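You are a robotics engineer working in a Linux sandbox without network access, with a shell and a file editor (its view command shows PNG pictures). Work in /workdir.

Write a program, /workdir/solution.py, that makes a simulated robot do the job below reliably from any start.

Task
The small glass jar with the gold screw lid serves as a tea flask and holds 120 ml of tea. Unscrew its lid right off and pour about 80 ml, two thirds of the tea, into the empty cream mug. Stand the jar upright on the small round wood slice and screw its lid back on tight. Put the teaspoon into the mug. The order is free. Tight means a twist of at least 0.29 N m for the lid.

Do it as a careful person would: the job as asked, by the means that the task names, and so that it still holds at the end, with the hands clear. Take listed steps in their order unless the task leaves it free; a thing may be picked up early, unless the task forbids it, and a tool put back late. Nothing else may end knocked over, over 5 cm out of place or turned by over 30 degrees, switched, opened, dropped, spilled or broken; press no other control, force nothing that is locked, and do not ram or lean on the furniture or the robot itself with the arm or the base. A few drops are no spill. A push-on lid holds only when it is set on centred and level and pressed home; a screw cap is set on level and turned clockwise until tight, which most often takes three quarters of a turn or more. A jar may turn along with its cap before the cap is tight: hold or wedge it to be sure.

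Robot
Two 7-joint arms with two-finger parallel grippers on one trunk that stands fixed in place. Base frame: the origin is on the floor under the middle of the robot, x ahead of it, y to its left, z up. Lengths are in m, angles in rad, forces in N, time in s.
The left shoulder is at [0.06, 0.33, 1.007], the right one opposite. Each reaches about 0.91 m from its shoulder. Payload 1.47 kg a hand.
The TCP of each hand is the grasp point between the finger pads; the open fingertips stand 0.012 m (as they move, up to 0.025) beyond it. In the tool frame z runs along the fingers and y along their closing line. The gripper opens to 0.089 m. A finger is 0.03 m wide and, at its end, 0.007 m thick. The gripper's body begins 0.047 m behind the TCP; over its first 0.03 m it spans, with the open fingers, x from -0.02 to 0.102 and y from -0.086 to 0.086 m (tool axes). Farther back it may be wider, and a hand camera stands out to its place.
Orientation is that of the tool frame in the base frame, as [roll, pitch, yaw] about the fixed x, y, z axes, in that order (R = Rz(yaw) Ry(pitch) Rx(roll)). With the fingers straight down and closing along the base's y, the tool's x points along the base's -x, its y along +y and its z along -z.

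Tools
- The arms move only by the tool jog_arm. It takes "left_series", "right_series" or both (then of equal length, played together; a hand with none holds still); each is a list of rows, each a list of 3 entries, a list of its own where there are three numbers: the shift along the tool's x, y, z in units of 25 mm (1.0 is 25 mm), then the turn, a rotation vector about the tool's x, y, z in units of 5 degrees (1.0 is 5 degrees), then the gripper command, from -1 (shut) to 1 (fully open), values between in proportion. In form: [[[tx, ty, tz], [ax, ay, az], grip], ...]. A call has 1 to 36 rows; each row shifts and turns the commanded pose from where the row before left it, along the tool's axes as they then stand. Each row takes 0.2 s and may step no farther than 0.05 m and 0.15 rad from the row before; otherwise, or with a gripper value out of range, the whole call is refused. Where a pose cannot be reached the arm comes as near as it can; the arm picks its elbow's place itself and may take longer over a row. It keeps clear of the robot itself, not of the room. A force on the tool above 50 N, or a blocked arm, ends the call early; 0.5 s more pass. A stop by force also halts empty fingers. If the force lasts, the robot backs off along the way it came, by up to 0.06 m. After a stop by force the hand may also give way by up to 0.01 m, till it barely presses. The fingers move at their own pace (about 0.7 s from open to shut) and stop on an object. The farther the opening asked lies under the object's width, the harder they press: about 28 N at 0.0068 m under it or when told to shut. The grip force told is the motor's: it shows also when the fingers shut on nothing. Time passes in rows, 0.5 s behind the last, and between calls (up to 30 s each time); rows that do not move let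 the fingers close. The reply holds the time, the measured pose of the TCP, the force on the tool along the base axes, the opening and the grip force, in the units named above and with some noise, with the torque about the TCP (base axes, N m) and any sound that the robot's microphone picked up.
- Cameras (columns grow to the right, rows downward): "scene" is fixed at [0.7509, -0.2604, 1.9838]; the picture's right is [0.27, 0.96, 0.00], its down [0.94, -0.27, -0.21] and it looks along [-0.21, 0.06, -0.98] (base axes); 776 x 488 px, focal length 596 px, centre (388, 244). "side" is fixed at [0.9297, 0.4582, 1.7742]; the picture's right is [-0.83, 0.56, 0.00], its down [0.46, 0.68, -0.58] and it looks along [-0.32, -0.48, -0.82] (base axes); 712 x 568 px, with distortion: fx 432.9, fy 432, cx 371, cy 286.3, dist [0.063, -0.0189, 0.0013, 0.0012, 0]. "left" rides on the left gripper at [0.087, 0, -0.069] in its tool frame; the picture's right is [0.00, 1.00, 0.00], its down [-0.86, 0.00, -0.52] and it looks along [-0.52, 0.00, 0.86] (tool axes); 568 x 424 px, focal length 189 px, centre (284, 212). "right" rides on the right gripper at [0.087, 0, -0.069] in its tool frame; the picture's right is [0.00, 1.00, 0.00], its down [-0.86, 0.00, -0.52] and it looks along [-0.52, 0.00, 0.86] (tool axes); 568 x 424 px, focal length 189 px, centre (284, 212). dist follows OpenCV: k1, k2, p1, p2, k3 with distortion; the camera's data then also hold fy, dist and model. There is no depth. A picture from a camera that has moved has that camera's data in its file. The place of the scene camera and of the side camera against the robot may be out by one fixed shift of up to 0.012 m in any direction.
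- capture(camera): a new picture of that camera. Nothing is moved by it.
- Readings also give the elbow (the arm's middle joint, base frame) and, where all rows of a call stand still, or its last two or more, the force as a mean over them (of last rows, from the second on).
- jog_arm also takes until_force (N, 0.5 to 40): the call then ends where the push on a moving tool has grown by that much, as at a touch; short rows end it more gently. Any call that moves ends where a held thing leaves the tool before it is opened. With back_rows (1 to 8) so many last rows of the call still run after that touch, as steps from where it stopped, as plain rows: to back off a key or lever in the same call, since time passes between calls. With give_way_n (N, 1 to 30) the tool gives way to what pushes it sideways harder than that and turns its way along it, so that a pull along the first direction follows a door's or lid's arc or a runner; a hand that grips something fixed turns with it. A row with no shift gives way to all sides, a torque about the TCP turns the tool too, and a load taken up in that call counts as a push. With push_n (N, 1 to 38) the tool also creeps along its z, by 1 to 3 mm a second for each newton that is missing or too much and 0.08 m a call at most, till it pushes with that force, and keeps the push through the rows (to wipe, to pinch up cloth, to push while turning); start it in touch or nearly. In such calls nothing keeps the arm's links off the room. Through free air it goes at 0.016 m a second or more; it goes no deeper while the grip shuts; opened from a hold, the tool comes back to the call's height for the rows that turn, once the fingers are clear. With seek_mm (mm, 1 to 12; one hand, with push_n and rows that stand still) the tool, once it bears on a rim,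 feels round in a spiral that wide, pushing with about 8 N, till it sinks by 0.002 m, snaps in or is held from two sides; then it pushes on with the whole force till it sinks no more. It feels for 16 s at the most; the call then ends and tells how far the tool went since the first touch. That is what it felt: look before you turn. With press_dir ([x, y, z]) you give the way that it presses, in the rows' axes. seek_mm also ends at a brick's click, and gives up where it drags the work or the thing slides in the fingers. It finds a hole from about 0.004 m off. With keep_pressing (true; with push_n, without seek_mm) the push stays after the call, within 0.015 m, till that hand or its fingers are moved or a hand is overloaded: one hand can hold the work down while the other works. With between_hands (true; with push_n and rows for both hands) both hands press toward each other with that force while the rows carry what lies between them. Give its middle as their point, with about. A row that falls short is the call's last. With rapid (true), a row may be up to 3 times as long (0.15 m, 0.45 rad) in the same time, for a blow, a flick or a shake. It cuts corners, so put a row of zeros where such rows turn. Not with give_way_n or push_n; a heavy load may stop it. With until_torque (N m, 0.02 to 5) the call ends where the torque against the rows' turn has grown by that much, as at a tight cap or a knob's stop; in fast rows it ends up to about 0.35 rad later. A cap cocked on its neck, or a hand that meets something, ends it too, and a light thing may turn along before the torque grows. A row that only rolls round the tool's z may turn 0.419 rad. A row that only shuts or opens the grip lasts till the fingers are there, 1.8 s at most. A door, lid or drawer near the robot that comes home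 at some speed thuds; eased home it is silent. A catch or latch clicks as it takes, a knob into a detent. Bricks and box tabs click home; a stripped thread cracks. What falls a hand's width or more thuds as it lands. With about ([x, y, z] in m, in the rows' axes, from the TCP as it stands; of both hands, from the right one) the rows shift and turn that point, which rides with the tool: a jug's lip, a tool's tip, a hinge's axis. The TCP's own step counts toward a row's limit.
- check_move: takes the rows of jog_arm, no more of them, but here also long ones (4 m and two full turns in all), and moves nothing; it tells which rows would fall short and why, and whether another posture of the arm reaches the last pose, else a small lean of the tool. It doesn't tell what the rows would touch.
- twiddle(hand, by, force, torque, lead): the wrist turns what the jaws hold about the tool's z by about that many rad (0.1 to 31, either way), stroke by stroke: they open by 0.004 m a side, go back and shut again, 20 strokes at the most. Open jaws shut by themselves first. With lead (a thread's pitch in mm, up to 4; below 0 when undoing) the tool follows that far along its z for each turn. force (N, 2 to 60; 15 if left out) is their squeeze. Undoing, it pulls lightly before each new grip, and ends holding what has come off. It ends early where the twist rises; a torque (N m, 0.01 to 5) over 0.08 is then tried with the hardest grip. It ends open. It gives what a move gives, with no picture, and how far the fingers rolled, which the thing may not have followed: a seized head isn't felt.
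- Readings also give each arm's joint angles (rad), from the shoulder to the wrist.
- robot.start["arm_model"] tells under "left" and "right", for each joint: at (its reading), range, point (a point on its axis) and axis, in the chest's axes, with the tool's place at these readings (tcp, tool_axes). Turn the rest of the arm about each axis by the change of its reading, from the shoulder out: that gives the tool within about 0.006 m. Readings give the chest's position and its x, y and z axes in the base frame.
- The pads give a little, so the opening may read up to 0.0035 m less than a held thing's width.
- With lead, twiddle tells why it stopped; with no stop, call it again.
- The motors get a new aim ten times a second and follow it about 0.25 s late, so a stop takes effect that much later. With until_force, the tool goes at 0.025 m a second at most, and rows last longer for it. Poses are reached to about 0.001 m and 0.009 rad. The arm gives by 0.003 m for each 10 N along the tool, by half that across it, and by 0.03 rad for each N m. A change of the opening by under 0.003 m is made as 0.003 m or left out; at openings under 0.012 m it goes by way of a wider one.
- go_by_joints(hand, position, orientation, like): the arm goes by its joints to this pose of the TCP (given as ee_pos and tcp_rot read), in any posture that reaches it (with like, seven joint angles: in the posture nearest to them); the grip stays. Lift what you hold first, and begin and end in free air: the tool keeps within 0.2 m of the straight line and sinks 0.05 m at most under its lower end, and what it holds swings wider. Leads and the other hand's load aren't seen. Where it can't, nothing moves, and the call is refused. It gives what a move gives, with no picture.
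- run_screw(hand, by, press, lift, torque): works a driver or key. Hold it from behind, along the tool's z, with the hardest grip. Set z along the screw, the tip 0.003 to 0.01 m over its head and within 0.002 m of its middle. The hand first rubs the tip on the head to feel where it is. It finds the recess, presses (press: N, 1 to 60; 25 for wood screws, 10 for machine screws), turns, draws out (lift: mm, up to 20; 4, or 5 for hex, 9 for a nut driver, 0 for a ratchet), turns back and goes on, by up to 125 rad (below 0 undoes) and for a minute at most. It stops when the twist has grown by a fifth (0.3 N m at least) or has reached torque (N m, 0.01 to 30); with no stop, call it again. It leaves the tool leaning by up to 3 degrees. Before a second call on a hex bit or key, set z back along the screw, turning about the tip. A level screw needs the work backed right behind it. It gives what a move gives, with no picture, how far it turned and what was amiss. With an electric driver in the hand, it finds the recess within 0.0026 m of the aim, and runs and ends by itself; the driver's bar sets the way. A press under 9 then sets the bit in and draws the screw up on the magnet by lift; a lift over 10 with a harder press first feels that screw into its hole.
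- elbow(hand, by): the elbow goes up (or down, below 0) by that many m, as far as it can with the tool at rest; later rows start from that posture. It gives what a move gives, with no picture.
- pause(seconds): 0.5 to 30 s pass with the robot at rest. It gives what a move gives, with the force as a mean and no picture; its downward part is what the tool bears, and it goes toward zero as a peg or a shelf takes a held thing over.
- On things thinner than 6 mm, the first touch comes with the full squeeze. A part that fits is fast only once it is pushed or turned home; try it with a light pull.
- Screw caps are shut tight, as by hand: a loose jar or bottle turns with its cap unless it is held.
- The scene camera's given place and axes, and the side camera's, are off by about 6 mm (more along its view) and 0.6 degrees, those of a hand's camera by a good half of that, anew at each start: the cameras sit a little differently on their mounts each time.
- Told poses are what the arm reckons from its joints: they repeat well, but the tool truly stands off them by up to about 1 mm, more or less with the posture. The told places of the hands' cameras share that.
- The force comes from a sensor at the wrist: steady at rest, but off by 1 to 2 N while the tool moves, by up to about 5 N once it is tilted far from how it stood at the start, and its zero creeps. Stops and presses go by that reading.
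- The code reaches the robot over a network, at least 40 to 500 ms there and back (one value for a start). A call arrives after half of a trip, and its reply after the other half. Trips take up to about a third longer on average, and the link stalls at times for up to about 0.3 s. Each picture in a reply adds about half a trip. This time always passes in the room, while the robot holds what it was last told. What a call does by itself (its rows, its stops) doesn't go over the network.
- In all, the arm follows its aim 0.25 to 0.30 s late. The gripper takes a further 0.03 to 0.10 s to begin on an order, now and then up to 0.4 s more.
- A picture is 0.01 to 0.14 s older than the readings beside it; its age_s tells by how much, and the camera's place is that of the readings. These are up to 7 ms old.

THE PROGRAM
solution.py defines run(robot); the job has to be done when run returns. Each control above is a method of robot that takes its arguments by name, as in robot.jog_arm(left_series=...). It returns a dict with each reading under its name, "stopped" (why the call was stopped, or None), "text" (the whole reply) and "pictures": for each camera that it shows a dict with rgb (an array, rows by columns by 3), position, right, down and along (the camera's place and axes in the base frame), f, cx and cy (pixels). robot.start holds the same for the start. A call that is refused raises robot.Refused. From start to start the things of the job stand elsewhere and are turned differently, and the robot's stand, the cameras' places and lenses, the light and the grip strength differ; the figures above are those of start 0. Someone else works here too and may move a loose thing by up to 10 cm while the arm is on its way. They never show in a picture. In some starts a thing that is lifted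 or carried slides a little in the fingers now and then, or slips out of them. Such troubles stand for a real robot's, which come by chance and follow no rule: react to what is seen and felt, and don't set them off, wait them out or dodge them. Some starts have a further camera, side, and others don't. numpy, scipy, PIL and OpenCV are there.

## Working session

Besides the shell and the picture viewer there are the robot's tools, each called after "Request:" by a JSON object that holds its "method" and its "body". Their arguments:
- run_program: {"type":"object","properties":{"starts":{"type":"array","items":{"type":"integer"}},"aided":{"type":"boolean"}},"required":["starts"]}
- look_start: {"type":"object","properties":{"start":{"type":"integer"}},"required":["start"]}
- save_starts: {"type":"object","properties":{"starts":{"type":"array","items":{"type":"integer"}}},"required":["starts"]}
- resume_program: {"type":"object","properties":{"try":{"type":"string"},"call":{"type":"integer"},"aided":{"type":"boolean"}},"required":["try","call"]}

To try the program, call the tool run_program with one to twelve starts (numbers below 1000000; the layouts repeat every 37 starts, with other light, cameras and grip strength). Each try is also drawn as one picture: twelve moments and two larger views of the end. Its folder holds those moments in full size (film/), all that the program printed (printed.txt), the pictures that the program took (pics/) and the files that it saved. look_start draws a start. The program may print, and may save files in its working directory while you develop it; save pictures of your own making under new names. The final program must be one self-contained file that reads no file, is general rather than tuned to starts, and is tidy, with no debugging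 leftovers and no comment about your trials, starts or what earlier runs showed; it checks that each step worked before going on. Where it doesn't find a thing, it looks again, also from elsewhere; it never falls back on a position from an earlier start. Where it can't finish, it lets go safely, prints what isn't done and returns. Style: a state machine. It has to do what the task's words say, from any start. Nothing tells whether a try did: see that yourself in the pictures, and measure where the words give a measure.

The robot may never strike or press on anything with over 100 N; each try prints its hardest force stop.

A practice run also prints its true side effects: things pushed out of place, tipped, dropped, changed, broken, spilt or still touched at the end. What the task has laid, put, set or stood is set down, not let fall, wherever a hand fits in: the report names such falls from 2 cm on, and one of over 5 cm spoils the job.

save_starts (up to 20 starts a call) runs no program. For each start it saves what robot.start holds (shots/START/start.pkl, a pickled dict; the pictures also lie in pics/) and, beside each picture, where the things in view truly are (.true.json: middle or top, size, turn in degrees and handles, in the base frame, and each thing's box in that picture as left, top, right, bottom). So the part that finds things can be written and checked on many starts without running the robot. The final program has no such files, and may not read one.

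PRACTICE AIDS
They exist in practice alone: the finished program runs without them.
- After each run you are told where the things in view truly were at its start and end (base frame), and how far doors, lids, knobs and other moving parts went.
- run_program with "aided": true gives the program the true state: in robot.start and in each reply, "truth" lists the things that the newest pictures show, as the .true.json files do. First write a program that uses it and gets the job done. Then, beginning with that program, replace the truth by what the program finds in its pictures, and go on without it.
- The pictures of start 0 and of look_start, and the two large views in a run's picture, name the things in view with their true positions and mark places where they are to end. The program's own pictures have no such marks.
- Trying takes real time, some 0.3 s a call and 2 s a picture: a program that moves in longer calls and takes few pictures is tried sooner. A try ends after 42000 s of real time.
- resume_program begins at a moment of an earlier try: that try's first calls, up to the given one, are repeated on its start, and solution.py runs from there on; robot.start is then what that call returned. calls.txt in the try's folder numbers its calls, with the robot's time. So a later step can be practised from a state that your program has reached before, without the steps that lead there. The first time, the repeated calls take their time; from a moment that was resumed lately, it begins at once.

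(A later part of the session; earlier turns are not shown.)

Request:
{"method": "run_program", "body": {"starts": [38,40,41,48,53,63,69,0], "aided": true}}

```text
start 38: the program ran to its end; ended at 222 s after 121 calls; force stops 0; side effects: none; picture: runs/018_start38/film.png
truly, at the start (base frame, m): button jar middle [0.615, 0.116, 0.794], turned -146.0 degrees; mug middle [0.819, 0.39, 0.797], turned 74.0 degrees; birch slice middle [0.763, -0.063, 0.754], turned -125.0 degrees; teaspoon middle [0.645, 0.276, 0.757], turned 169.0 degrees; lid middle [0.615, 0.116, 0.834], turned -146.0 degrees
truly, at the end (base frame, m): button jar middle [0.765, -0.064, 0.802], turned -172.0 degrees; mug middle [0.819, 0.39, 0.797], turned 74.0 degrees; birch slice middle [0.763, -0.063, 0.754], turned -125.0 degrees; teaspoon middle [0.832, 0.372, 0.819], turned -177.0 degrees; bead dish middle [0.705, -0.271, 0.77], turned -90.0 degrees; plywood plaque middle [0.83, 0.61, 0.752], turned -87.0 degrees; lid middle [0.765, -0.064, 0.842], turned -117.0 degrees
truly, parts that move: planner back cover turns from 0 (shut) to 190 (open) degrees: 184.8 at the start, 184.8 to 184.8 on the way, 184.8 at the end; planner front cover turns from -2 (shut) to 190 (open) degrees: 184.8 at the start, 184.8 to 184.8 on the way, 184.8 at the end

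start 40: the program ran to its end; ended at 512 s after 294 calls; force stops 0; side effects: teaspoon on the floor; picture: runs/018_start40/film.png
truly, at the start (base frame, m): button jar middle [0.804, -0.336, 0.794], turned 24.0 degrees; mug middle [0.828, -0.158, 0.797], turned 125.0 degrees; birch slice middle [0.67, -0.233, 0.754], turned -74.0 degrees; teaspoon middle [0.759, 0.122, 0.757], turned -179.0 degrees
truly, at the end (base frame, m): button jar middle [0.671, -0.232, 0.802], turned 56.0 degrees; mug middle [0.828, -0.158, 0.797], turned 125.0 degrees; birch slice middle [0.67, -0.233, 0.754], turned -74.0 degrees; teaspoon middle [0.552, 0.022, 0.007], turned 92.0 degrees; lid middle [0.671, -0.232, 0.842], turned 112.0 degrees; bead dish middle [0.755, -0.573, 0.77], turned -90.0 degrees
truly, parts that move: planner back cover turns from 0 (shut) to 190 (open) degrees: 184.8 at the start, 184.8 to 184.8 on the way, 184.8 at the end; planner front cover turns from -2 (shut) to 190 (open) degrees: 184.8 at the start, 184.8 to 184.8 on the way, 184.8 at the end

start 41: the program ran to its end; ended at 304 s after 141 calls; force stops 0; side effects: none; picture: runs/018_start41/film.png
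truly, at the start (base frame, m): button jar middle [0.799, -0.181, 0.794], turned 17.0 degrees; mug middle [0.644, 0.176, 0.797], turned 105.0 degrees; birch slice middle [0.742, 0.254, 0.754], turned 85.0 degrees; teaspoon middle [0.722, 0.345, 0.757], turned -5.0 degrees
truly, at the end (base frame, m): button jar middle [0.742, 0.256, 0.802], turned 78.0 degrees; mug middle [0.644, 0.176, 0.797], turned 105.0 degrees; birch slice middle [0.742, 0.254, 0.754], turned 85.0 degrees; teaspoon middle [0.665, 0.15, 0.819], turned 173.0 degrees; bead dish middle [0.705, -0.343, 0.77], turned -90.0 degrees; lid middle [0.742, 0.256, 0.842], turned 135.0 degrees; plywood plaque middle [0.83, 0.56, 0.752], turned -87.0 degrees
truly, parts that move: planner back cover turns from 0 (shut) to 190 (open) degrees: 184.8 at the start, 184.8 to 184.8 on the way, 184.8 at the end; planner front cover turns from -2 (shut) to 190 (open) degrees: 184.8 at the start, 184.8 to 184.8 on the way, 184.8 at the end

start 48: the program ran to its end; ended at 220 s after 122 calls; force stops 0; side effects: none; picture: runs/018_start48/film.png
truly, at the start (base frame, m): button jar middle [0.728, -0.231, 0.794], turned 53.0 degrees; mug middle [0.693, -0.005, 0.797], turned 137.0 degrees; birch slice middle [0.816, 0.001, 0.754], turned 80.0 degrees; teaspoon middle [0.754, 0.287, 0.757], turned -169.0 degrees
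truly, at the end (base frame, m): button jar middle [0.817, 0.001, 0.802], turned 59.0 degrees; mug middle [0.693, -0.005, 0.797], turned 137.0 degrees; birch slice middle [0.816, 0.001, 0.754], turned 80.0 degrees; teaspoon middle [0.725, -0.027, 0.821], turned 152.0 degrees; bead dish middle [0.705, -0.424, 0.77], turned -90.0 degrees; plywood plaque middle [0.83, 0.51, 0.752], turned -87.0 degrees; plywood gift tag middle [0.826, 0.615, 0.752], turned -109.0 degrees
truly, parts that move: planner back cover turns from 0 (shut) to 190 (open) degrees: 184.8 at the start, 184.8 to 184.8 on the way, 184.8 at the end; planner front cover turns from -2 (shut) to 190 (open) degrees: 184.8 at the start, 184.8 to 184.8 on the way, 184.8 at the end

start 53: the program ran to its end; ended at 289 s after 156 calls; force stops 0; side effects: none; picture: runs/018_start53/film.png
truly, at the start (base frame, m): button jar middle [0.813, -0.161, 0.794], turned -173.0 degrees; mug middle [0.701, 0.24, 0.797], turned -132.0 degrees; birch slice middle [0.647, -0.229, 0.754], turned 146.0 degrees; teaspoon middle [0.819, 0.167, 0.757], turned 92.0 degrees
truly, at the end (base frame, m): button jar middle [0.648, -0.229, 0.802], turned -154.0 degrees; mug middle [0.701, 0.24, 0.797], turned -132.0 degrees; birch slice middle [0.647, -0.229, 0.754], turned 146.0 degrees; teaspoon middle [0.732, 0.25, 0.819], turned 180.0 degrees; lid middle [0.648, -0.229, 0.842], turned -97.0 degrees; bead dish middle [0.705, -0.403, 0.77], turned -90.0 degrees; plywood plaque middle [0.83, 0.61, 0.752], turned -87.0 degrees
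truly, parts that move: planner back cover turns from 0 (shut) to 190 (open) degrees: 184.8 at the start, 184.8 to 184.8 on the way, 184.8 at the end; planner front cover turns from -2 (shut) to 190 (open) degrees: 184.8 at the start, 184.8 to 184.8 on the way, 184.8 at the end

start 63: the program ran to its end; ended at 248 s after 140 calls; force stops 0; side effects: none; picture: runs/018_start63/film.png
truly, at the start (base frame, m): button jar middle [0.704, -0.175, 0.794], turned 101.0 degrees; mug middle [0.642, 0.183, 0.797], turned -38.0 degrees; birch slice middle [0.746, -0.045, 0.754], turned 72.0 degrees; teaspoon middle [0.813, 0.384, 0.757], turned 111.0 degrees
truly, at the end (base frame, m): button jar middle [0.747, -0.042, 0.802], turned 93.0 degrees; mug middle [0.642, 0.183, 0.797], turned -38.0 degrees; birch slice middle [0.746, -0.045, 0.754], turned 72.0 degrees; teaspoon middle [0.648, 0.189, 0.82], turned 171.0 degrees; bead dish middle [0.705, -0.342, 0.77], turned -90.0 degrees; plywood plaque middle [0.83, 0.61, 0.752], turned -87.0 degrees; lid middle [0.747, -0.042, 0.842], turned 149.0 degrees
truly, parts that move: planner back cover turns from 0 (shut) to 190 (open) degrees: 184.8 at the start, 184.8 to 184.8 on the way, 184.8 at the end; planner front cover turns from -2 (shut) to 190 (open) degrees: 184.8 at the start, 184.8 to 184.8 on the way, 184.8 at the end

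start 69: the program ran to its end; ended at 213 s after 126 calls; force stops 0; side effects: none; picture: runs/018_start69/film.png
truly, at the start (base frame, m): button jar middle [0.71, -0.12, 0.794], turned 60.0 degrees; mug middle [0.831, 0.085, 0.797], turned 98.0 degrees; birch slice middle [0.869, -0.057, 0.754], turned 36.0 degrees; teaspoon middle [0.656, 0.219, 0.757], turned -75.0 degrees
truly, at the end (base frame, m): button jar middle [0.87, -0.059, 0.802], turned 28.0 degrees; mug middle [0.831, 0.085, 0.797], turned 98.0 degrees; birch slice middle [0.869, -0.057, 0.754], turned 36.0 degrees; teaspoon middle [0.851, 0.06, 0.82], turned 160.0 degrees; bead dish middle [0.807, -0.51, 0.77], turned -90.0 degrees; plywood plaque middle [0.88, 0.56, 0.752], turned -87.0 degrees
truly, parts that move: planner front cover turns from -2 (shut) to 190 (open) degrees: 184.8 at the start, 184.8 to 184.8 on the way, 184.8 at the end; planner back cover turns from 0 (shut) to 190 (open) degrees: 184.8 at the start, 184.8 to 184.8 on the way, 184.8 at the end

start 0: the program ran to its end; ended at 291 s after 168 calls; force stops 0; side effects: none; picture: runs/018_start0/film.png
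truly, at the start (base frame, m): button jar middle [0.797, -0.242, 0.794], turned 166.0 degrees; mug middle [0.729, 0.051, 0.797], turned 161.0 degrees; birch slice middle [0.76, -0.125, 0.754], turned 101.0 degrees; teaspoon middle [0.774, 0.35, 0.757], turned 73.0 degrees
truly, at the end (base frame, m): button jar middle [0.755, -0.127, 0.802], turned 179.0 degrees; mug middle [0.729, 0.051, 0.797], turned 161.0 degrees; birch slice middle [0.76, -0.125, 0.754], turned 101.0 degrees; teaspoon middle [0.764, 0.034, 0.82], turned 156.0 degrees; bead dish middle [0.705, -0.472, 0.77], turned -90.0 degrees; lid middle [0.755, -0.127, 0.842], turned -129.0 degrees; plywood plaque middle [0.83, 0.56, 0.752], turned -87.0 degrees
truly, parts that move: planner back cover turns from 0 (shut) to 190 (open) degrees: 184.8 at the start, 184.8 to 184.8 on the way, 184.8 at the end; planner front cover turns from -2 (shut) to 190 (open) degrees: 184.8 at the start, 184.8 to 184.8 on the way, 184.8 at the end
```

```bash
cd /workdir; ls runs | tail -20; cat dev/brief.sh; dev/brief.sh 018
```

```text
013_start38
013_start40
013_start41
013_start48
013_start51
013_start53
013_start63
013_start69
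014_start51
015_start51
016_start51
017_start51
018_start0
018_start38
018_start40
018_start41
018_start48
018_start53
018_start63
018_start69
#!/bin/sh
# brief.sh RUNPREFIX [pattern]: troubles and notes
for d in /workdir/runs/$1*; do echo "== $(basename $d) $(grep -o '^[0-9]* \[[0-9]*\] [0-9.]*' $d/log.txt | tail -1)"; grep -v -E '^[0-9]+ |SIGHT' $d/log.txt | cut -c1-200 | uniq -c; done
== 018_start0 168 [809] 290.8
      1 The mug holds about 75 ml of the jar's 122 ml.
      1 LEFT IN JAR 44
      2 Trouble in take_spoon: the spoon is not in the left hand
      1 The job is done.
== 018_start38 121 [801] 222.4
      1 The mug holds about 76 ml of the jar's 120 ml.
      1 LEFT IN JAR 43
      1 The job is done.
== 018_start40 294 [1128] 511.6
      1 The mug holds about 79 ml of the jar's 121 ml.
      1 LEFT IN JAR 41
      6 Trouble in put_spoon_in: the mug is out of reach with the spoon
      1 Not done: putting the teaspoon into the mug.
== 018_start41 141 [949] 304.0
      1 The mug holds about 77 ml of the jar's 120 ml.
      1 LEFT IN JAR 41
      1 The job is done.
== 018_start48 122 [823] 220.3
      1 The mug holds about 83 ml of the jar's 118 ml.
      1 LEFT IN JAR 32
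      1 The job is done.
== 018_start53 156 [892] 288.5
      1 The mug holds about 78 ml of the jar's 119 ml.
      1 LEFT IN JAR 37
      1 The job is done.
== 018_start63 140 [766] 248.3
      1 Trouble in take_jar: the jar is not where it was
      1 The mug holds about 76 ml of the jar's 121 ml.
      1 LEFT IN JAR 43
      1 The job is done.
== 018_start69 126 [299] 213.1
      6 Trouble in approach_mug: the mug is out of the pour hand's reach
      1 LEFT IN JAR 47
      1 Not done: pouring two thirds of the tea into the mug.
```

```bash
cd /workdir; wc -l src/*; cat src/a_head.py src/b_view.py src/c_find.py
```

```text
  144 src/a_head.py
   69 src/b_view.py
  151 src/c_find.py
  114 src/d_jar.py
  149 src/e_arm.py
  687 src/f_job.py
 1314 total
"""Serve tea from a screw-top jar: open it, pour, close it, stand it on the wood slice, add the spoon.

One hand (the lid hand) lifts the jar by its lid and passes it to the other (the
pour hand), which holds the glass while the lid is turned and does the pouring.
Everything is found with the two hand cameras. Job is the state machine.
"""
import itertools
from collections import Counter, namedtuple

import cv2
import numpy as np
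from scipy.spatial.transform import Rotation

HANDS = ("left", "right")
UP = np.array([0.0, 0.0, 1.0])

# Sizes in m. The heights of a thing count from its foot.
DESK = 0.75
JAR_RADIUS, JAR_INNER_RADIUS, JAR_FLOOR = 0.0335, 0.0315, 0.002
COLLAR_RADIUS, COLLAR_HALF, COLLAR_HEIGHT = 0.0283, 0.0015, 0.072
MOUTH_RADIUS, NECK_INNER_RADIUS, MOUTH_HEIGHT = 0.025, 0.0232, 0.088
LID_RADIUS, LID_HEIGHT, LID_TOP = 0.029, 0.015, 0.091
MUG_RADIUS, MUG_INNER_RADIUS, MUG_FLOOR, MUG_HEIGHT = 0.039, 0.035, 0.0065, 0.095
SLICE_RADIUS, SLICE_HEIGHT = 0.030, 0.008
SPOON_TIP = np.array([0.07, 0, 0.011])  # from the desk under its middle, x toward the bowl
FULL_OPENING, FINGER_HALF_WIDTH = 0.089, 0.015


class Trouble(Exception):
    """A step did not work out."""


# ---------------------------------------------------------------- geometry

class Pose(namedtuple("Pose", "place axes")):
    def moved(self, shift):
        return Pose(self.place + shift, self.axes)

    def raised_to(self, z):
        return Pose(at_height(self.place, z), self.axes)

    def points(self, local):
        return self.place + np.asarray(local) @ self.axes.T

    def inverse(self):
        return Pose(-self.axes.T @ self.place, self.axes.T)

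    def __matmul__(self, other):
        return Pose(self.points(other.place), self.axes @ other.axes)

    def way_to(self, other):
        """Shift and rotation vector, in base axes, that lead to another pose."""
        return other.place - self.place, Rotation.from_matrix(other.axes @ self.axes.T).as_rotvec()


def unit(vector):
    return np.asarray(vector, float) / np.linalg.norm(vector)


def turn(axis, degrees):
    return Rotation.from_rotvec(np.radians(degrees) * np.asarray(axis, float)).as_matrix()


def toward(heading):
    """Level unit vector(s) for heading(s) in degrees."""
    angle = np.radians(heading)
    return np.stack([np.cos(angle), np.sin(angle), 0 * angle], -1)


def wrapped(degrees):
    return (degrees + 180) % 360 - 180


def heading_of(vector):
    return np.degrees(np.arctan2(vector[1], vector[0]))


def gap(a, b):
    """Level distance between points."""
    return np.linalg.norm((np.asarray(a) - b)[..., :2], axis=-1)


def at_height(point, z):
    return np.array([point[0], point[1], z])


def tool_axes(heading, lean=0.0):
    """Fingers down, then leaned to point along heading, with the camera on the far or upper side."""
    ahead = toward(heading)
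    side = np.cross(ahead, UP)
    return turn(side, lean) @ np.column_stack([ahead, side, -UP])


def finger_reach(opening):
    """How far the fingertips stand beyond the TCP."""
    return np.interp(opening, [0, 0.03, 0.058, 0.075, FULL_OPENING], [0.0245, 0.025, 0.022, 0.018, 0.012])


def hand_points(opening):
    """Points that outline the gripper and its camera, in tool axes."""
    tip, pad, knuckle = finger_reach(opening), opening / 2, 0.06 + 0.3 * opening
    points = [grid(np.linspace(-0.04, 0.04, 5), np.linspace(-0.05, 0.05, 5), [-0.055, -0.1]).reshape(-1, 3),
              grid([-0.058, 0.06, 0.085, 0.112], [-0.025, 0, 0.025], [-0.065, -0.1]).reshape(-1, 3)]
    depths = [-0.05, tip - 0.048, tip - 0.036, tip - 0.012, tip]
    for z in np.linspace(-0.05, tip, 14):
        half_width = np.interp(z, depths, [0.02, 0.02, 0.016, 0.016, 0.015])
        outer = np.interp(z, depths, [knuckle, pad + 0.032, pad + 0.015, pad + 0.012, pad + 0.007])
        across = np.linspace(pad, outer, 5)
        points.append(grid([-half_width, 0, half_width], np.r_[across, -across], [z]).reshape(-1, 3))
    return np.vstack(points)


def clearance(points, foot, radius, height, hollow=0.0):
    """Least distance from points to an upright cylinder or tube that stands on the desk."""
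    distance = gap(points, foot)
    aside = np.maximum(distance - radius, hollow - distance)
    return np.hypot(np.maximum(aside, 0), np.maximum(points[..., 2] - DESK - height, 0)).min()


def steps_along(start, poses, step, step_angle):
    """Poses in even steps on straight lines through the given ones."""
    for pose in poses:
        shift, rotation = start.way_to(pose)
        count = int(max(np.linalg.norm(shift) / step, np.linalg.norm(rotation) / step_angle)) + 1
        for share in np.arange(1, count + 1) / count:
            yield Pose(start.place + share * shift, Rotation.from_rotvec(share * rotation).as_matrix() @ start.axes)
        start = pose


def grid(*ranges):
    return np.stack(np.meshgrid(*ranges, indexing="ij"), -1)


def maximise(score, start, span, steps, rounds):
    """Coarse-to-fine grid search. score takes rows of parameters and the present grid step."""
    best, span = np.asarray(start, float), np.asarray(span, float)
    for count in [steps] + [5] * rounds:
        trials = best + grid(*[np.linspace(-1, 1, count)] * len(best)).reshape(-1, len(best)) * span
        span = span * 2 / (count - 1)
        values = score(trials, span[0])
        best = trials[np.argmax(values)]
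    return best, values.max()


# ---------------------------------------------------------------- pictures

class View:
    """A hand camera picture as log brightness, redness and yellowness relative to the bare desk, and glare."""

    def __init__(self, picture, tool, opening, mount):
        self.tool, self.place = tool, tool.points(mount)
        self.axes = np.column_stack([picture["right"], picture["down"], picture["along"]])
        self.focal, self.centre = picture["f"], np.array([picture["cx"], picture["cy"]]) - 0.5
        rgb = cv2.GaussianBlur(np.asarray(picture["rgb"], np.float32), (0, 0), 0.6)
        red, green, blue = np.moveaxis(np.log(rgb + 12), -1, 0)
        self.image = np.dstack([(red + green + blue) / 3, red - green, green - blue, rgb[..., 1] > 240])
        self.clear = np.ones(rgb.shape[:2], np.float32)
        self.hide(grid([-0.1, 0.042], [-0.09, 0.09], [-0.047]))
        for side in (-1, 1):
            across = side * (opening / 2 + np.array([-0.002, 0.012]))
            self.hide(grid([-0.017, 0.017], across, finger_reach(opening) + np.array([-0.04, 0.001])))
            self.hide(grid([-0.017, 0.02], [across.mean(), side * 0.09], [-0.047, finger_reach(opening) - 0.035]))
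        self.image[..., :3] -= self.desk_colour(rgb)

    def desk_colour(self, rgb):
        """The commonest tint among the bright, even parts of the picture."""
        light = self.image[..., 0]
        even = (np.abs(light - cv2.blur(light, (9, 9))) < 0.02) & (self.clear > 0)
        level = np.percentile(light[even], 80)
        bright = even & (light > level - 0.35)
        unclipped = bright & (rgb.max(-1) < 250)
        pixels = self.image[unclipped if unclipped.sum() > 0.15 * bright.sum() else bright]
        return np.float32([level, *np.median(pixels[:, 1:3], axis=0)])

    def hide(self, tool_points):
        """Mark what lies behind a convex part of the hand or its load as not seen."""
        corners = self.pixels(self.tool.points(tool_points.reshape(-1, 3)))
        cv2.fillConvexPoly(self.clear, cv2.convexHull(corners.round().astype(np.int32)), 0)

    def pixels(self, points):
        local = (points - self.place) @ self.axes
        return self.centre + self.focal * local[..., :2] / np.maximum(local[..., 2:], 0.005)

    def sample(self, points, image=None):
        image = self.image if image is None else image
        where = self.pixels(points).astype(np.float32).reshape(len(points), -1, 2)
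        values = cv2.remap(image, where, None, cv2.INTER_LINEAR)
        return values.reshape(points.shape[:-1] + image.shape[2:])

    def sees(self, points):
        return self.sample(points, self.clear) > 0.99


def mount_error(views):
    """Shift of a hand camera on its mount (tool axes), from the outline of the wide open fingers."""
    edges = [([-0.010, 0.0446, 0.0108], [0.012, 0.0446, 0.0108], [0, -1, 0]),
             ([-0.014, 0.0446, -0.024], [-0.014, 0.0446, 0.007], [0, -1, 0]),
             ([0.0152, 0.0465, 0.0104], [0.0152, 0.0500, 0.0104], [0.7, 0, 0.7]),
             ([0.016, 0.0515, -0.022], [0.016, 0.0515, 0.006], [0, 1, 0])]
    outline = np.vstack([np.linspace(a, b, 10) * [1, side, 1] for a, b, _ in edges for side in (-1, 1)])
    outward = np.vstack([np.tile(out, (10, 1)) * [1, side, 1] for _, _, out in edges for side in (-1, 1)])

    def contrast(shifts, step):
        total = 0
        for view in views:
            outer, inner = (view.sample(view.tool.points(outline + way * outward - shifts[:, None]))[..., 0]
                            for way in max(step, 0.0005) * np.array([1, -1]))
            total = total + np.tanh(3 * (np.exp(outer) - np.exp(inner))).mean(1)
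        return total

    return maximise(contrast, [0, 0, 0], [0.009] * 3, 13, 4)[0]


# ---------------------------------------------------------------- finding things on the desk

Top = namedtuple("Top", "radius height yellowness")
ROUND_TOPS = {"jar": Top(0.0285, LID_TOP, (0.30, 0.75)), "lid": Top(0.0285, LID_HEIGHT, (0.30, 0.75)),
              "slice": Top(0.0285, SLICE_HEIGHT, (0.14, 0.28)), "mug": Top(0.036, MUG_HEIGHT, (0.08, 0.25))}
WORK_CENTRE, WORK_HALF = np.array([0.72, 0.0, DESK]), np.array([0.24, 0.64])
LIKELY_FIT, SURE_FIT = 0.45, {"jar": 0.56, "lid": 0.62, "slice": 0.72, "mug": 0.62, "spoon": 0.62}
Sighting = namedtuple("Sighting", "fit place heading")


def patch(centre, half, step, z=0.0):
    """Level grid of points round centre."""
    reach = [np.arange(-int(h / step), int(h / step) + 1) * step for h in np.broadcast_to(half, 2)]
    return grid(centre[0] + reach[0], centre[1] + reach[1], [z])[:, :, 0]


def spread(values, kernel):
    """Weighted sum of a map under a kernel, at every place."""
    return cv2.filter2D(np.float32(values), -1, np.float32(kernel), borderType=cv2.BORDER_CONSTANT)


def ramp(values, low, high):
    return np.clip((values - low) / (high - low), 0, 1)


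def within(values, limits):
    return ramp(np.minimum(values - limits[0], limits[1] - values), -0.05, 0)


def blend(views, points, features):
    """Maps of features over a level grid, merged from the views with the nearest counting most, and what is seen."""
    total, weights = 0, 0
    for view in views:
        weight = cv2.erode(np.float32(view.sees(points)), np.ones((3, 3)))
        weight = weight * (0.3 / np.linalg.norm(points - view.place, axis=-1)) ** 6
        total, weights = total + weight * np.array(features(view.sample(points))), weights + weight
    return (*(total / (weights + 1e-9)), weights > 0)


def edge_field(layers, step):
    """Squared slopes as complex numbers; their angle is twice that of the edge's normal."""
    slope_x, slope_y = np.gradient(layers, step, axis=(0, 1))
    return ((slope_x + 1j * slope_y) ** 2).sum(-1)


def narrow_peaks(values, width):
    """By how much the parts narrower than width (in cells) rise above their surroundings."""
    return cv2.morphologyEx(values, cv2.MORPH_TOPHAT, cv2.getStructuringElement(cv2.MORPH_ELLIPSE, (int(width) | 1,) * 2))


def peak(fit, feet, heading=0.0):
    index = np.unravel_index(np.argmax(fit), fit.shape)
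    return Sighting(fit[index], feet[index], heading)


def match_round(views, top, centre, half, step):
    """How well (0 to 1) and where a round top of the right size and tint fits the views best."""
    def features(image):
        edges = edge_field(image[..., :3] * [1, 2, 3], step)
        tinted = within(image[..., 1], (-0.1, 0.3)) * within(image[..., 2], top.yellowness)
        return edges / (np.abs(edges) + 12 ** 2), np.maximum(tinted, image[..., 3])

    points = patch(centre, np.add(half, top.radius + 0.005), step, centre[2] + top.height)
    edges, tinted, seen = blend(views, points, features)
    offsets = patch([0, 0], top.radius + 0.005, step) @ [1, 1j, 0]
    band = np.exp(-((np.abs(offsets) - top.radius) / max(step, 0.0015)) ** 2)
    fit = 0
    for order in (1, 2):
        found = np.abs(edges) * np.exp(order * 1j * np.angle(edges))
        wanted = band * np.exp(order * 2j * np.angle(offsets))
        fit = fit + (spread(found.real, wanted.real) + spread(found.imag, wanted.imag)) / 2
    fit /= np.maximum(spread(seen, band), 0.55 * band.sum())
    inside = np.abs(np.abs(offsets) - top.radius + 0.007) < 0.004
    fit *= ramp(spread(tinted.real, inside) / (spread(seen, inside) + 0.1), 0.15, 0.5)
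    return peak(fit, points - UP * top.height)


def match_spoon(views, centre, half, step, headings):
    """How well, where and at which heading (toward the bowl) bright metal has the teaspoon's shape."""
    def features(image):
        light = image[..., 0]
        grey = 1 - ramp(np.abs(image[..., 1:3]).sum(-1), 0.18, 0.28)
        glint = narrow_peaks(light, 0.008 / step)
        broad, thin = (np.maximum(glint, narrow_peaks(-light, width / step)) for width in (0.04, 0.016))
        busy = np.max([1 - grey, ramp(broad, 0.2, 0.5), ramp(thin, 0.06, 0.2), ramp(-light, 0.6, 0.9)], axis=0)
        return grey * ramp(broad, 0.1, 0.35), grey * ramp(thin, 0.04, 0.18), busy

    points = patch(centre, np.add(half, 0.09), step, DESK)
    broad, thin, busy, seen = blend(views, points + UP * 0.009, features)
    offsets = patch([0, 0], 0.09, step)
    sightings = []
    for heading in headings:
        along, across = offsets @ toward(heading), np.abs(offsets @ toward(heading + 90))
        off_bowl = (np.hypot((along - 0.048) / 0.022, across / 0.0145) - 1) * 0.0145
        off_handle = np.maximum(across - 0.003 + 0.02 * along, np.abs(along + 0.023) - 0.047)
        flank = (np.abs(np.minimum(off_bowl, off_handle) - 0.01) < 0.004) * np.where(along < 0.025, 3, 1)
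        bowl, handle, clutter = (spread(values, part) / part.sum() for values, part in
                                 ((broad, off_bowl < 0), (thin, off_handle < 0), (busy + 0.5 * ~seen, flank)))
        sightings.append(peak(np.sqrt(np.maximum(bowl * handle, 0)) - clutter, points, heading))
    return max(sightings, key=lambda sighting: sighting.fit)


def sight(views, name, centre=WORK_CENTRE, half=WORK_HALF):
    """The best match for a thing within half of centre: first roughly, then finely."""
    if name == "spoon":
        rough = match_spoon(views, centre, half, 0.002, np.arange(0, 360, 6))
        fine = match_spoon(views, rough.place, 0.004, 0.001, rough.heading + np.arange(-6, 7, 1.5))
    else:
        rough = match_round(views, ROUND_TOPS[name], centre, half, 0.002)
        fine = match_round(views, ROUND_TOPS[name], rough.place, 0.004, 0.0007)
    return fine._replace(fit=rough.fit)


def handle_heading(views, mug):
    """Direction in which a narrow cream bar stands off the mug."""
    headings = np.arange(0, 360, 5)
    bars = mug + UP * (MUG_HEIGHT - 0.015) + toward(headings)[:, None] * np.linspace(0.046, 0.068, 8)[:, None]
    aside = toward(headings + 90)[:, None] * 0.013
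    score = 0
    for view in views:
        middle, left, right = (view.sample(bars + way * aside)[..., 2] for way in (0, 1, -1))
        seen = view.sees(bars + aside) & view.sees(bars - aside)
        score = score + (seen * np.tanh(15 * (middle - np.maximum(left, right))).clip(0)).sum(1)
    return headings[np.argmax(score)]


def spoon_in_mug(view, mug):
    """How clearly (0 to 1) a thin bar slants out of the mug across its rim."""
    heading, aside, out = np.moveaxis(grid(np.arange(0, 360, 3), np.arange(-0.016, 0.017, 0.004),
                                           np.linspace(0.018, 0.048, 16)).reshape(-1, 16, 3), -1, 0)
    across = toward(heading + 90)
    bars = mug + out[..., None] * (toward(heading) + 1.8 * UP) + aside[..., None] * across + UP * 0.034
    middle, left, right = (view.sample(bars + way * across)[..., 0] for way in (0, 0.007, -0.007))
    contrast = np.maximum(middle - np.maximum(left, right), np.minimum(left, right) - middle)
    return ramp(contrast, 0.04, 0.15).mean(1).max()


def bare_desk(views):
    """Points on the desk, and how far from each the desk is seen to be bare."""
    def features(image):
        light = image[..., 0]
        rough = np.abs(light - cv2.GaussianBlur(light, (0, 0), 1.5)) > 0.15
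        return [rough | (np.abs(image[..., 1:3]).sum(-1) > 0.17) | (light < -1.2)]

    step = 0.005
    points = patch(WORK_CENTRE, WORK_HALF, step, DESK)
    covered, seen = blend(views, points, features)
    free = np.pad(seen & (covered < 0.5), 1).astype(np.uint8)
    return points.reshape(-1, 3), step * cv2.distanceTransform(free, cv2.DIST_L2, 5)[1:-1, 1:-1].ravel()
```

```bash
cd /workdir; cat src/d_jar.py src/e_arm.py
```

```text
# ---------------------------------------------------------------- the jar and its tea

def jar_cells(step=0.0015):
    """Points that fill the jar's inside evenly, and the ml that each stands for."""
    across = np.arange(-0.033, 0.0331, step)
    cells = grid(across, across, np.arange(0, MOUTH_HEIGHT, step)).reshape(-1, 3)
    cells += np.random.default_rng(0).uniform(-step / 2, step / 2, cells.shape)
    wall = np.interp(cells[:, 2], [0.058, 0.071], [JAR_INNER_RADIUS, NECK_INNER_RADIUS])
    return cells[(gap(cells, 0) < wall) & (cells[:, 2] > JAR_FLOOR)], 1e6 * step ** 3


CELLS, CELL_ML = jar_cells()
LIP = np.array([MOUTH_RADIUS, 0, MOUTH_HEIGHT])
JAR_HULL = np.vstack([radius * toward(np.arange(0, 360, 20)) + UP * height
                      for radius, height in ((0.037, -0.003), (0.036, 0.06), (0.029, LID_TOP))])


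def tilt_that_keeps(volume):
    """Tilt in degrees at which the jar holds just this many ml."""
    tilts = np.arange(100, 20, -2)
    below_lip = CELLS - [NECK_INNER_RADIUS, 0, MOUTH_HEIGHT]
    kept = [CELL_ML * np.sum(below_lip @ turn([0, 1, 0], tilt)[2] < 0) for tilt in tilts]
    return np.interp(volume, kept, tilts)


def line_on_wall(view, wall, low, high):
    """Height between low and high at which a stretch of wall (points at its foot) turns lighter, and by how much."""
    heights = np.arange(low, high, 0.00025)
    light = np.exp(view.sample(wall + UP * heights[:, None, None])[..., 0]).mean(1)
    index = np.argmax(light[12:] - light[:-12] + light[9:-3] - light[3:-9])
    return heights[index + 6], np.log(light[index + 12] / light[index])


def tea_in_jar(view, foot):
    """ml in the upright jar, from a level view of its near wall; None if no tea line shows."""
    wall = foot + JAR_INNER_RADIUS * toward(heading_of(view.place - foot) + np.arange(-40, 41, 4))
    level, contrast = line_on_wall(view, wall, 0.028, 0.056)
    return 1e6 * np.pi * JAR_INNER_RADIUS ** 2 * (level - JAR_FLOOR) if contrast > 0.25 else None


def tea_in_mug(view, foot):
    """ml in the mug, from how far under the rim the tea meets its far wall; None if no tea line shows."""
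    wall = foot + MUG_INNER_RADIUS * toward(heading_of(foot - view.place) + np.arange(-30, 31, 2))
    level, contrast = line_on_wall(view, wall, 0.002, 0.05)
    level += MUG_HEIGHT - line_on_wall(view, wall, MUG_HEIGHT - 0.008, MUG_HEIGHT + 0.005)[0]
    return 1e6 * np.pi * MUG_INNER_RADIUS ** 2 * (level - MUG_FLOOR) if contrast > 0.15 else None


def tipped_jar(lip, heading, tilt):
    """Pose of the jar (foot; z along it, x toward its lip) when tipped toward heading with its lip at a point."""
    axes = turn(UP, heading) @ turn([0, 1, 0], tilt)
    return Pose(lip - axes @ LIP, axes)


def lid_grip(foot, heading, lean):
    """Tool pose that has the pads on the lid of an upright jar, just clear of the glass."""
    sine, cosine = np.sin(np.radians(lean)), np.cos(np.radians(lean))
    place = foot + UP * (0.075 + 0.022 * cosine + FINGER_HALF_WIDTH * sine) - 0.012 * sine * toward(heading)
    return Pose(place, tool_axes(heading, lean))


def collar_outline(eye):
    """Points on the outline of the jar's gold collar as seen from eye, and the way out at each (jar axes)."""
    radial = toward(heading_of(eye) + np.arange(-100, 101, 5))
    core = (COLLAR_RADIUS - COLLAR_HALF) * radial + UP * COLLAR_HEIGHT
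    across = np.cross(core - eye, np.cross(UP, radial))
    outward = np.vstack([across, -across]) / np.tile(np.linalg.norm(across, axis=1), 2)[:, None]
    return np.vstack([core, core]) + COLLAR_HALF * outward, outward


def lid_outline(eye):
    """The same for the lid, in the axes of a jar that it would be tight on."""
    radial = toward(np.arange(0, 360, 6))
    flanks = toward(heading_of(eye) + np.degrees(np.arccos(min(LID_RADIUS / gap(eye, 0), 1))) * np.repeat([-1, 1], 6))
    points = [LID_RADIUS * flanks + np.outer(LID_TOP - np.tile(np.linspace(0.1, 0.9, 6), 2) * LID_HEIGHT, UP)]
    outward = [flanks]
    for face, height in ((UP, LID_TOP), (-UP, LID_TOP - LID_HEIGHT)):
        rim = LID_RADIUS * radial + UP * height
        to_side, to_face = ((eye - rim) * radial).sum(1), (eye - rim) @ face
        normal = np.abs(to_face)[:, None] * radial + np.outer(np.abs(to_side), face)
        points.append(rim[to_side * to_face < 0])
        outward.append((normal / np.hypot(to_side, to_face)[:, None])[to_side * to_face < 0])
    return np.vstack(points), np.vstack(outward)


def fit_gold(view, guess, *outlines):
    """The pose near guess at which the outlines lie on the edge of something gold, and the share of them that does."""
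    gold = ramp(view.image[..., 2] - np.maximum(view.image[..., 1] - 0.25, 0), 0.1, 0.45)

    def outline_at(pose):
        return map(np.vstack, zip(*(outline(pose.inverse().points(view.place)) for outline in outlines)))

    def contrast(pose, places, depth):
        inner, outer = (view.sample(pose.points(places + way * outward), gold) for way in (-depth, depth))
        return inner - outer

    points, outward = outline_at(guess)
    shift, _ = maximise(lambda shifts, _: contrast(guess, points + shifts[:, None], 0.0015).sum(1),
                        [0, 0, 0], [0.018] * 3, 19, 1)
    pivot, lever, stiffness, change = UP * COLLAR_HEIGHT, 0.03, 0.02, np.r_[shift, 0, 0]
    for reach in (0.004, 0.003, 0.003, 0.002, 0.002, 0.001, 0.001, 0.001):
        rotation = Rotation.from_rotvec(np.r_[change[3:] / lever, 0]).as_matrix()
        found = guess @ Pose(pivot + change[:3] - rotation @ pivot, rotation)
        points, outward = outline_at(found)
        offsets = np.linspace(-reach, reach, 21)
        profiles = contrast(found, points + offsets[:, None, None] * outward, 0.0005)
        miss = offsets[profiles.argmax(0)]
        weight = ramp(profiles.max(0), 0.08, 0.25) / (1 + (2.5 * miss / reach) ** 4)
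        slopes = np.hstack([outward, np.cross(points - pivot, outward)[:, :2] / lever])
        change = change + np.linalg.solve(slopes.T * weight @ slopes + stiffness * np.eye(5),
                                          slopes.T * weight @ miss - stiffness * change)
    return found, weight.mean()


# ---------------------------------------------------------------- one arm

# The jar held by its lid is "jar"; held by its body it is "glass".
LOAD_WIDTHS = {"jar": (0.045, 0.0615), "lid": (0.045, 0.0615), "glass": (0.06, 0.071), "spoon": (0.0008, 0.03)}


class Arm:
    """Kinematics, motion, gripper and camera of one arm. readings is shared and kept up to date by both."""

    def __init__(self, robot, hand, readings):
        self.robot, self.hand, self.readings = robot, hand, readings
        model, chest = robot.start["arm_model"][hand], np.array(robot.start["chest position"])
        self.zero, self.limits = np.array(model["at"]), np.array(model["range"]).T + [[0.05], [-0.05]]
        self.pivots, self.joint_axes = chest + model["point"], np.array([unit(axis) for axis in model["axis"]])
        self.zero_pose = Pose(chest + model["tcp"], Rotation.from_matrix(np.transpose(model["tool_axes"])).as_matrix())
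        self.shoulder, self.side = self.pivots[0], np.sign(self.pivots[0][1])
        self.mount = self.pose.inverse().points(robot.start["pictures"][hand]["position"])
        self.asked_opening, self.load = FULL_OPENING, None

    @property
    def pose(self):
        return Pose(self.reading("ee_pos"), Rotation.from_euler("xyz", self.reading("tcp_rot")).as_matrix())

    def reading(self, name):
        return np.array(self.readings[f"{self.hand}_{name}"])

    def heading_to(self, point):
        return heading_of(point - self.shoulder)

    def kinematics(self, joints):
        """Tool pose and Jacobian; turns are weighted by a lever of 0.3 m."""
        chain, pivots, axes = Pose(np.zeros(3), np.eye(3)), [], []
        turns = Rotation.from_rotvec(self.joint_axes * (joints - self.zero)[:, None]).as_matrix()
        for pivot, axis, rotation in zip(self.pivots, self.joint_axes, turns):
            pivots.append(chain.points(pivot))
            axes.append(chain.axes @ axis)
            chain = chain @ Pose(pivot - rotation @ pivot, rotation)
        pose = chain @ self.zero_pose
        return pose, np.hstack([np.cross(axes, pose.place - pivots), 0.3 * np.array(axes)]).T

    def solve(self, pose, joints, weights=1.0):
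        """Joint angles near the given ones that reach pose, and how freely the arm moves there (0: out of reach)."""
        for _ in range(30):
            now, jacobian = self.kinematics(joints)
            shift, rotation = now.way_to(pose)
            error = np.r_[shift, 0.3 * rotation]
            if np.linalg.norm(error) < 3e-4:
                return joints, np.linalg.svd(jacobian, compute_uv=False)[-1]
            jacobian = jacobian * weights
            change = weights * (jacobian.T @ np.linalg.solve(jacobian @ jacobian.T + 1e-4 * np.eye(6), error))
            joints = np.clip(joints + change * min(1, 0.4 / np.abs(change).max()), *self.limits)
        return joints, 0.0

    def posture(self, pose, *onward):
        """An elbow-up posture for pose from which the onward poses are within easy reach, or None."""
        heading = self.heading_to(pose.place - 0.3 * pose.axes[:, 2])
        roll = wrapped(heading_of(pose.axes[:, 1]) + 90 - heading)
        sense = np.sign(self.joint_axes[0][2])
        for wrist in (np.clip(roll, -150, 150), -150 * np.sign(roll))[:1 + (abs(roll) > 120)]:
            seed = np.array([sense * np.radians(heading), 0.5, 0, 1.5, 0, 0.8, -sense * np.radians(wrist)])
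            joints, freedom = self.solve(pose, seed, np.array([1, 1, 0.1, 1, 1, 1, 1]))
            if freedom > 0.04 and all(self.solve(other, joints)[1] > 0.04 for other in onward):
                return joints
        return None

    def can_follow(self, poses):
        """Whether the arm can be led through poses from where it stands, with no joint whipping round."""
        joints = self.reading("joint angles")
        for pose in steps_along(self.pose, poses, 0.01, 0.03):
            before, (joints, freedom) = joints, self.solve(pose, joints)
            if freedom == 0 or np.abs(joints - before).max() > 0.2:
                return False
        return True

    def call(self, control, **arguments):
        reply = control(**arguments)
        self.readings.update(reply)
        return reply

    def jog(self, rows, **options):
        """Play rows. Tells whether a touch or twist that was asked for ended them."""
        grip = 2 * self.asked_opening / FULL_OPENING - 1
        series = [[(shift / 0.025).tolist(), (np.degrees(spin) / 5).tolist(), grip] for shift, spin in rows]
        for first in range(0, len(series), 36):
            options[f"{self.hand}_series"] = series[first:first + 36]
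            stopped = self.call(self.robot.jog_arm, **options)["stopped"]
            if stopped and "asked" in stopped:
                return True
            if stopped:
                raise Trouble(stopped)
        return False

    def move(self, *poses, step=0.025, step_angle=0.12, **options):
        """Lead the tool through poses, and make sure that it arrives unless a touch or twist stops it."""
        path = [self.pose, *steps_along(self.pose, poses, step, step_angle)]
        touched = self.jog([np.array(a.way_to(b)) @ a.axes for a, b in zip(path, path[1:])], **options)
        if not touched and not self.is_at(poses[-1], 0.015, 0.08):
            raise Trouble(f"the {self.hand} hand fell short")
        return touched

    def is_at(self, pose, distance, angle):
        shift, rotation = self.pose.way_to(pose)
        return np.linalg.norm(shift) < distance and np.linalg.norm(rotation) < angle

    def settle(self, *poses, **options):
        """Move, then take out what error is left."""
        self.move(*poses, **options)
        if not self.is_at(poses[-1], 0.0008, 0.008):
            self.move(poses[-1])

    def travel(self, pose, *onward):
        """Go through free air to pose, in a posture that suits the onward poses."""
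        joints = self.posture(pose, *onward)
        if joints is None:
            raise Trouble(f"a place is out of the {self.hand} hand's reach")
        try:
            self.call(self.robot.go_by_joints, hand=self.hand, position=pose.place.tolist(), like=joints.tolist(),
                      orientation=Rotation.from_matrix(pose.axes).as_euler("xyz").tolist())
        except self.robot.Refused:
            if not self.can_follow([pose]):
                raise
            self.move(pose)
        if self.readings["stopped"] or not self.is_at(pose, 0.015, 0.08):
            raise Trouble(self.readings["stopped"] or f"the {self.hand} hand fell short")

    def grip(self, opening):
        self.asked_opening = opening
        self.jog(np.zeros((1, 2, 3)))

    def grasp(self, load):
        self.grip(0)
        self.load = load
        self.check_load()

    @property
    def holding(self):
        """The load, while the fingers are still shut on something of its width."""
        narrowest, widest = LOAD_WIDTHS.get(self.load, (0, 0))
        return self.load if self.asked_opening == 0 and narrowest < self.reading("grip_width") < widest else None

    def check_load(self):
        if not self.holding:
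            raise Trouble(f"the {self.load} is not in the {self.hand} hand")

    def look(self):
        picture = self.robot.capture(camera=self.hand)["pictures"][self.hand]
        return View(picture, self.pose, float(self.reading("grip_width")), self.mount)
```

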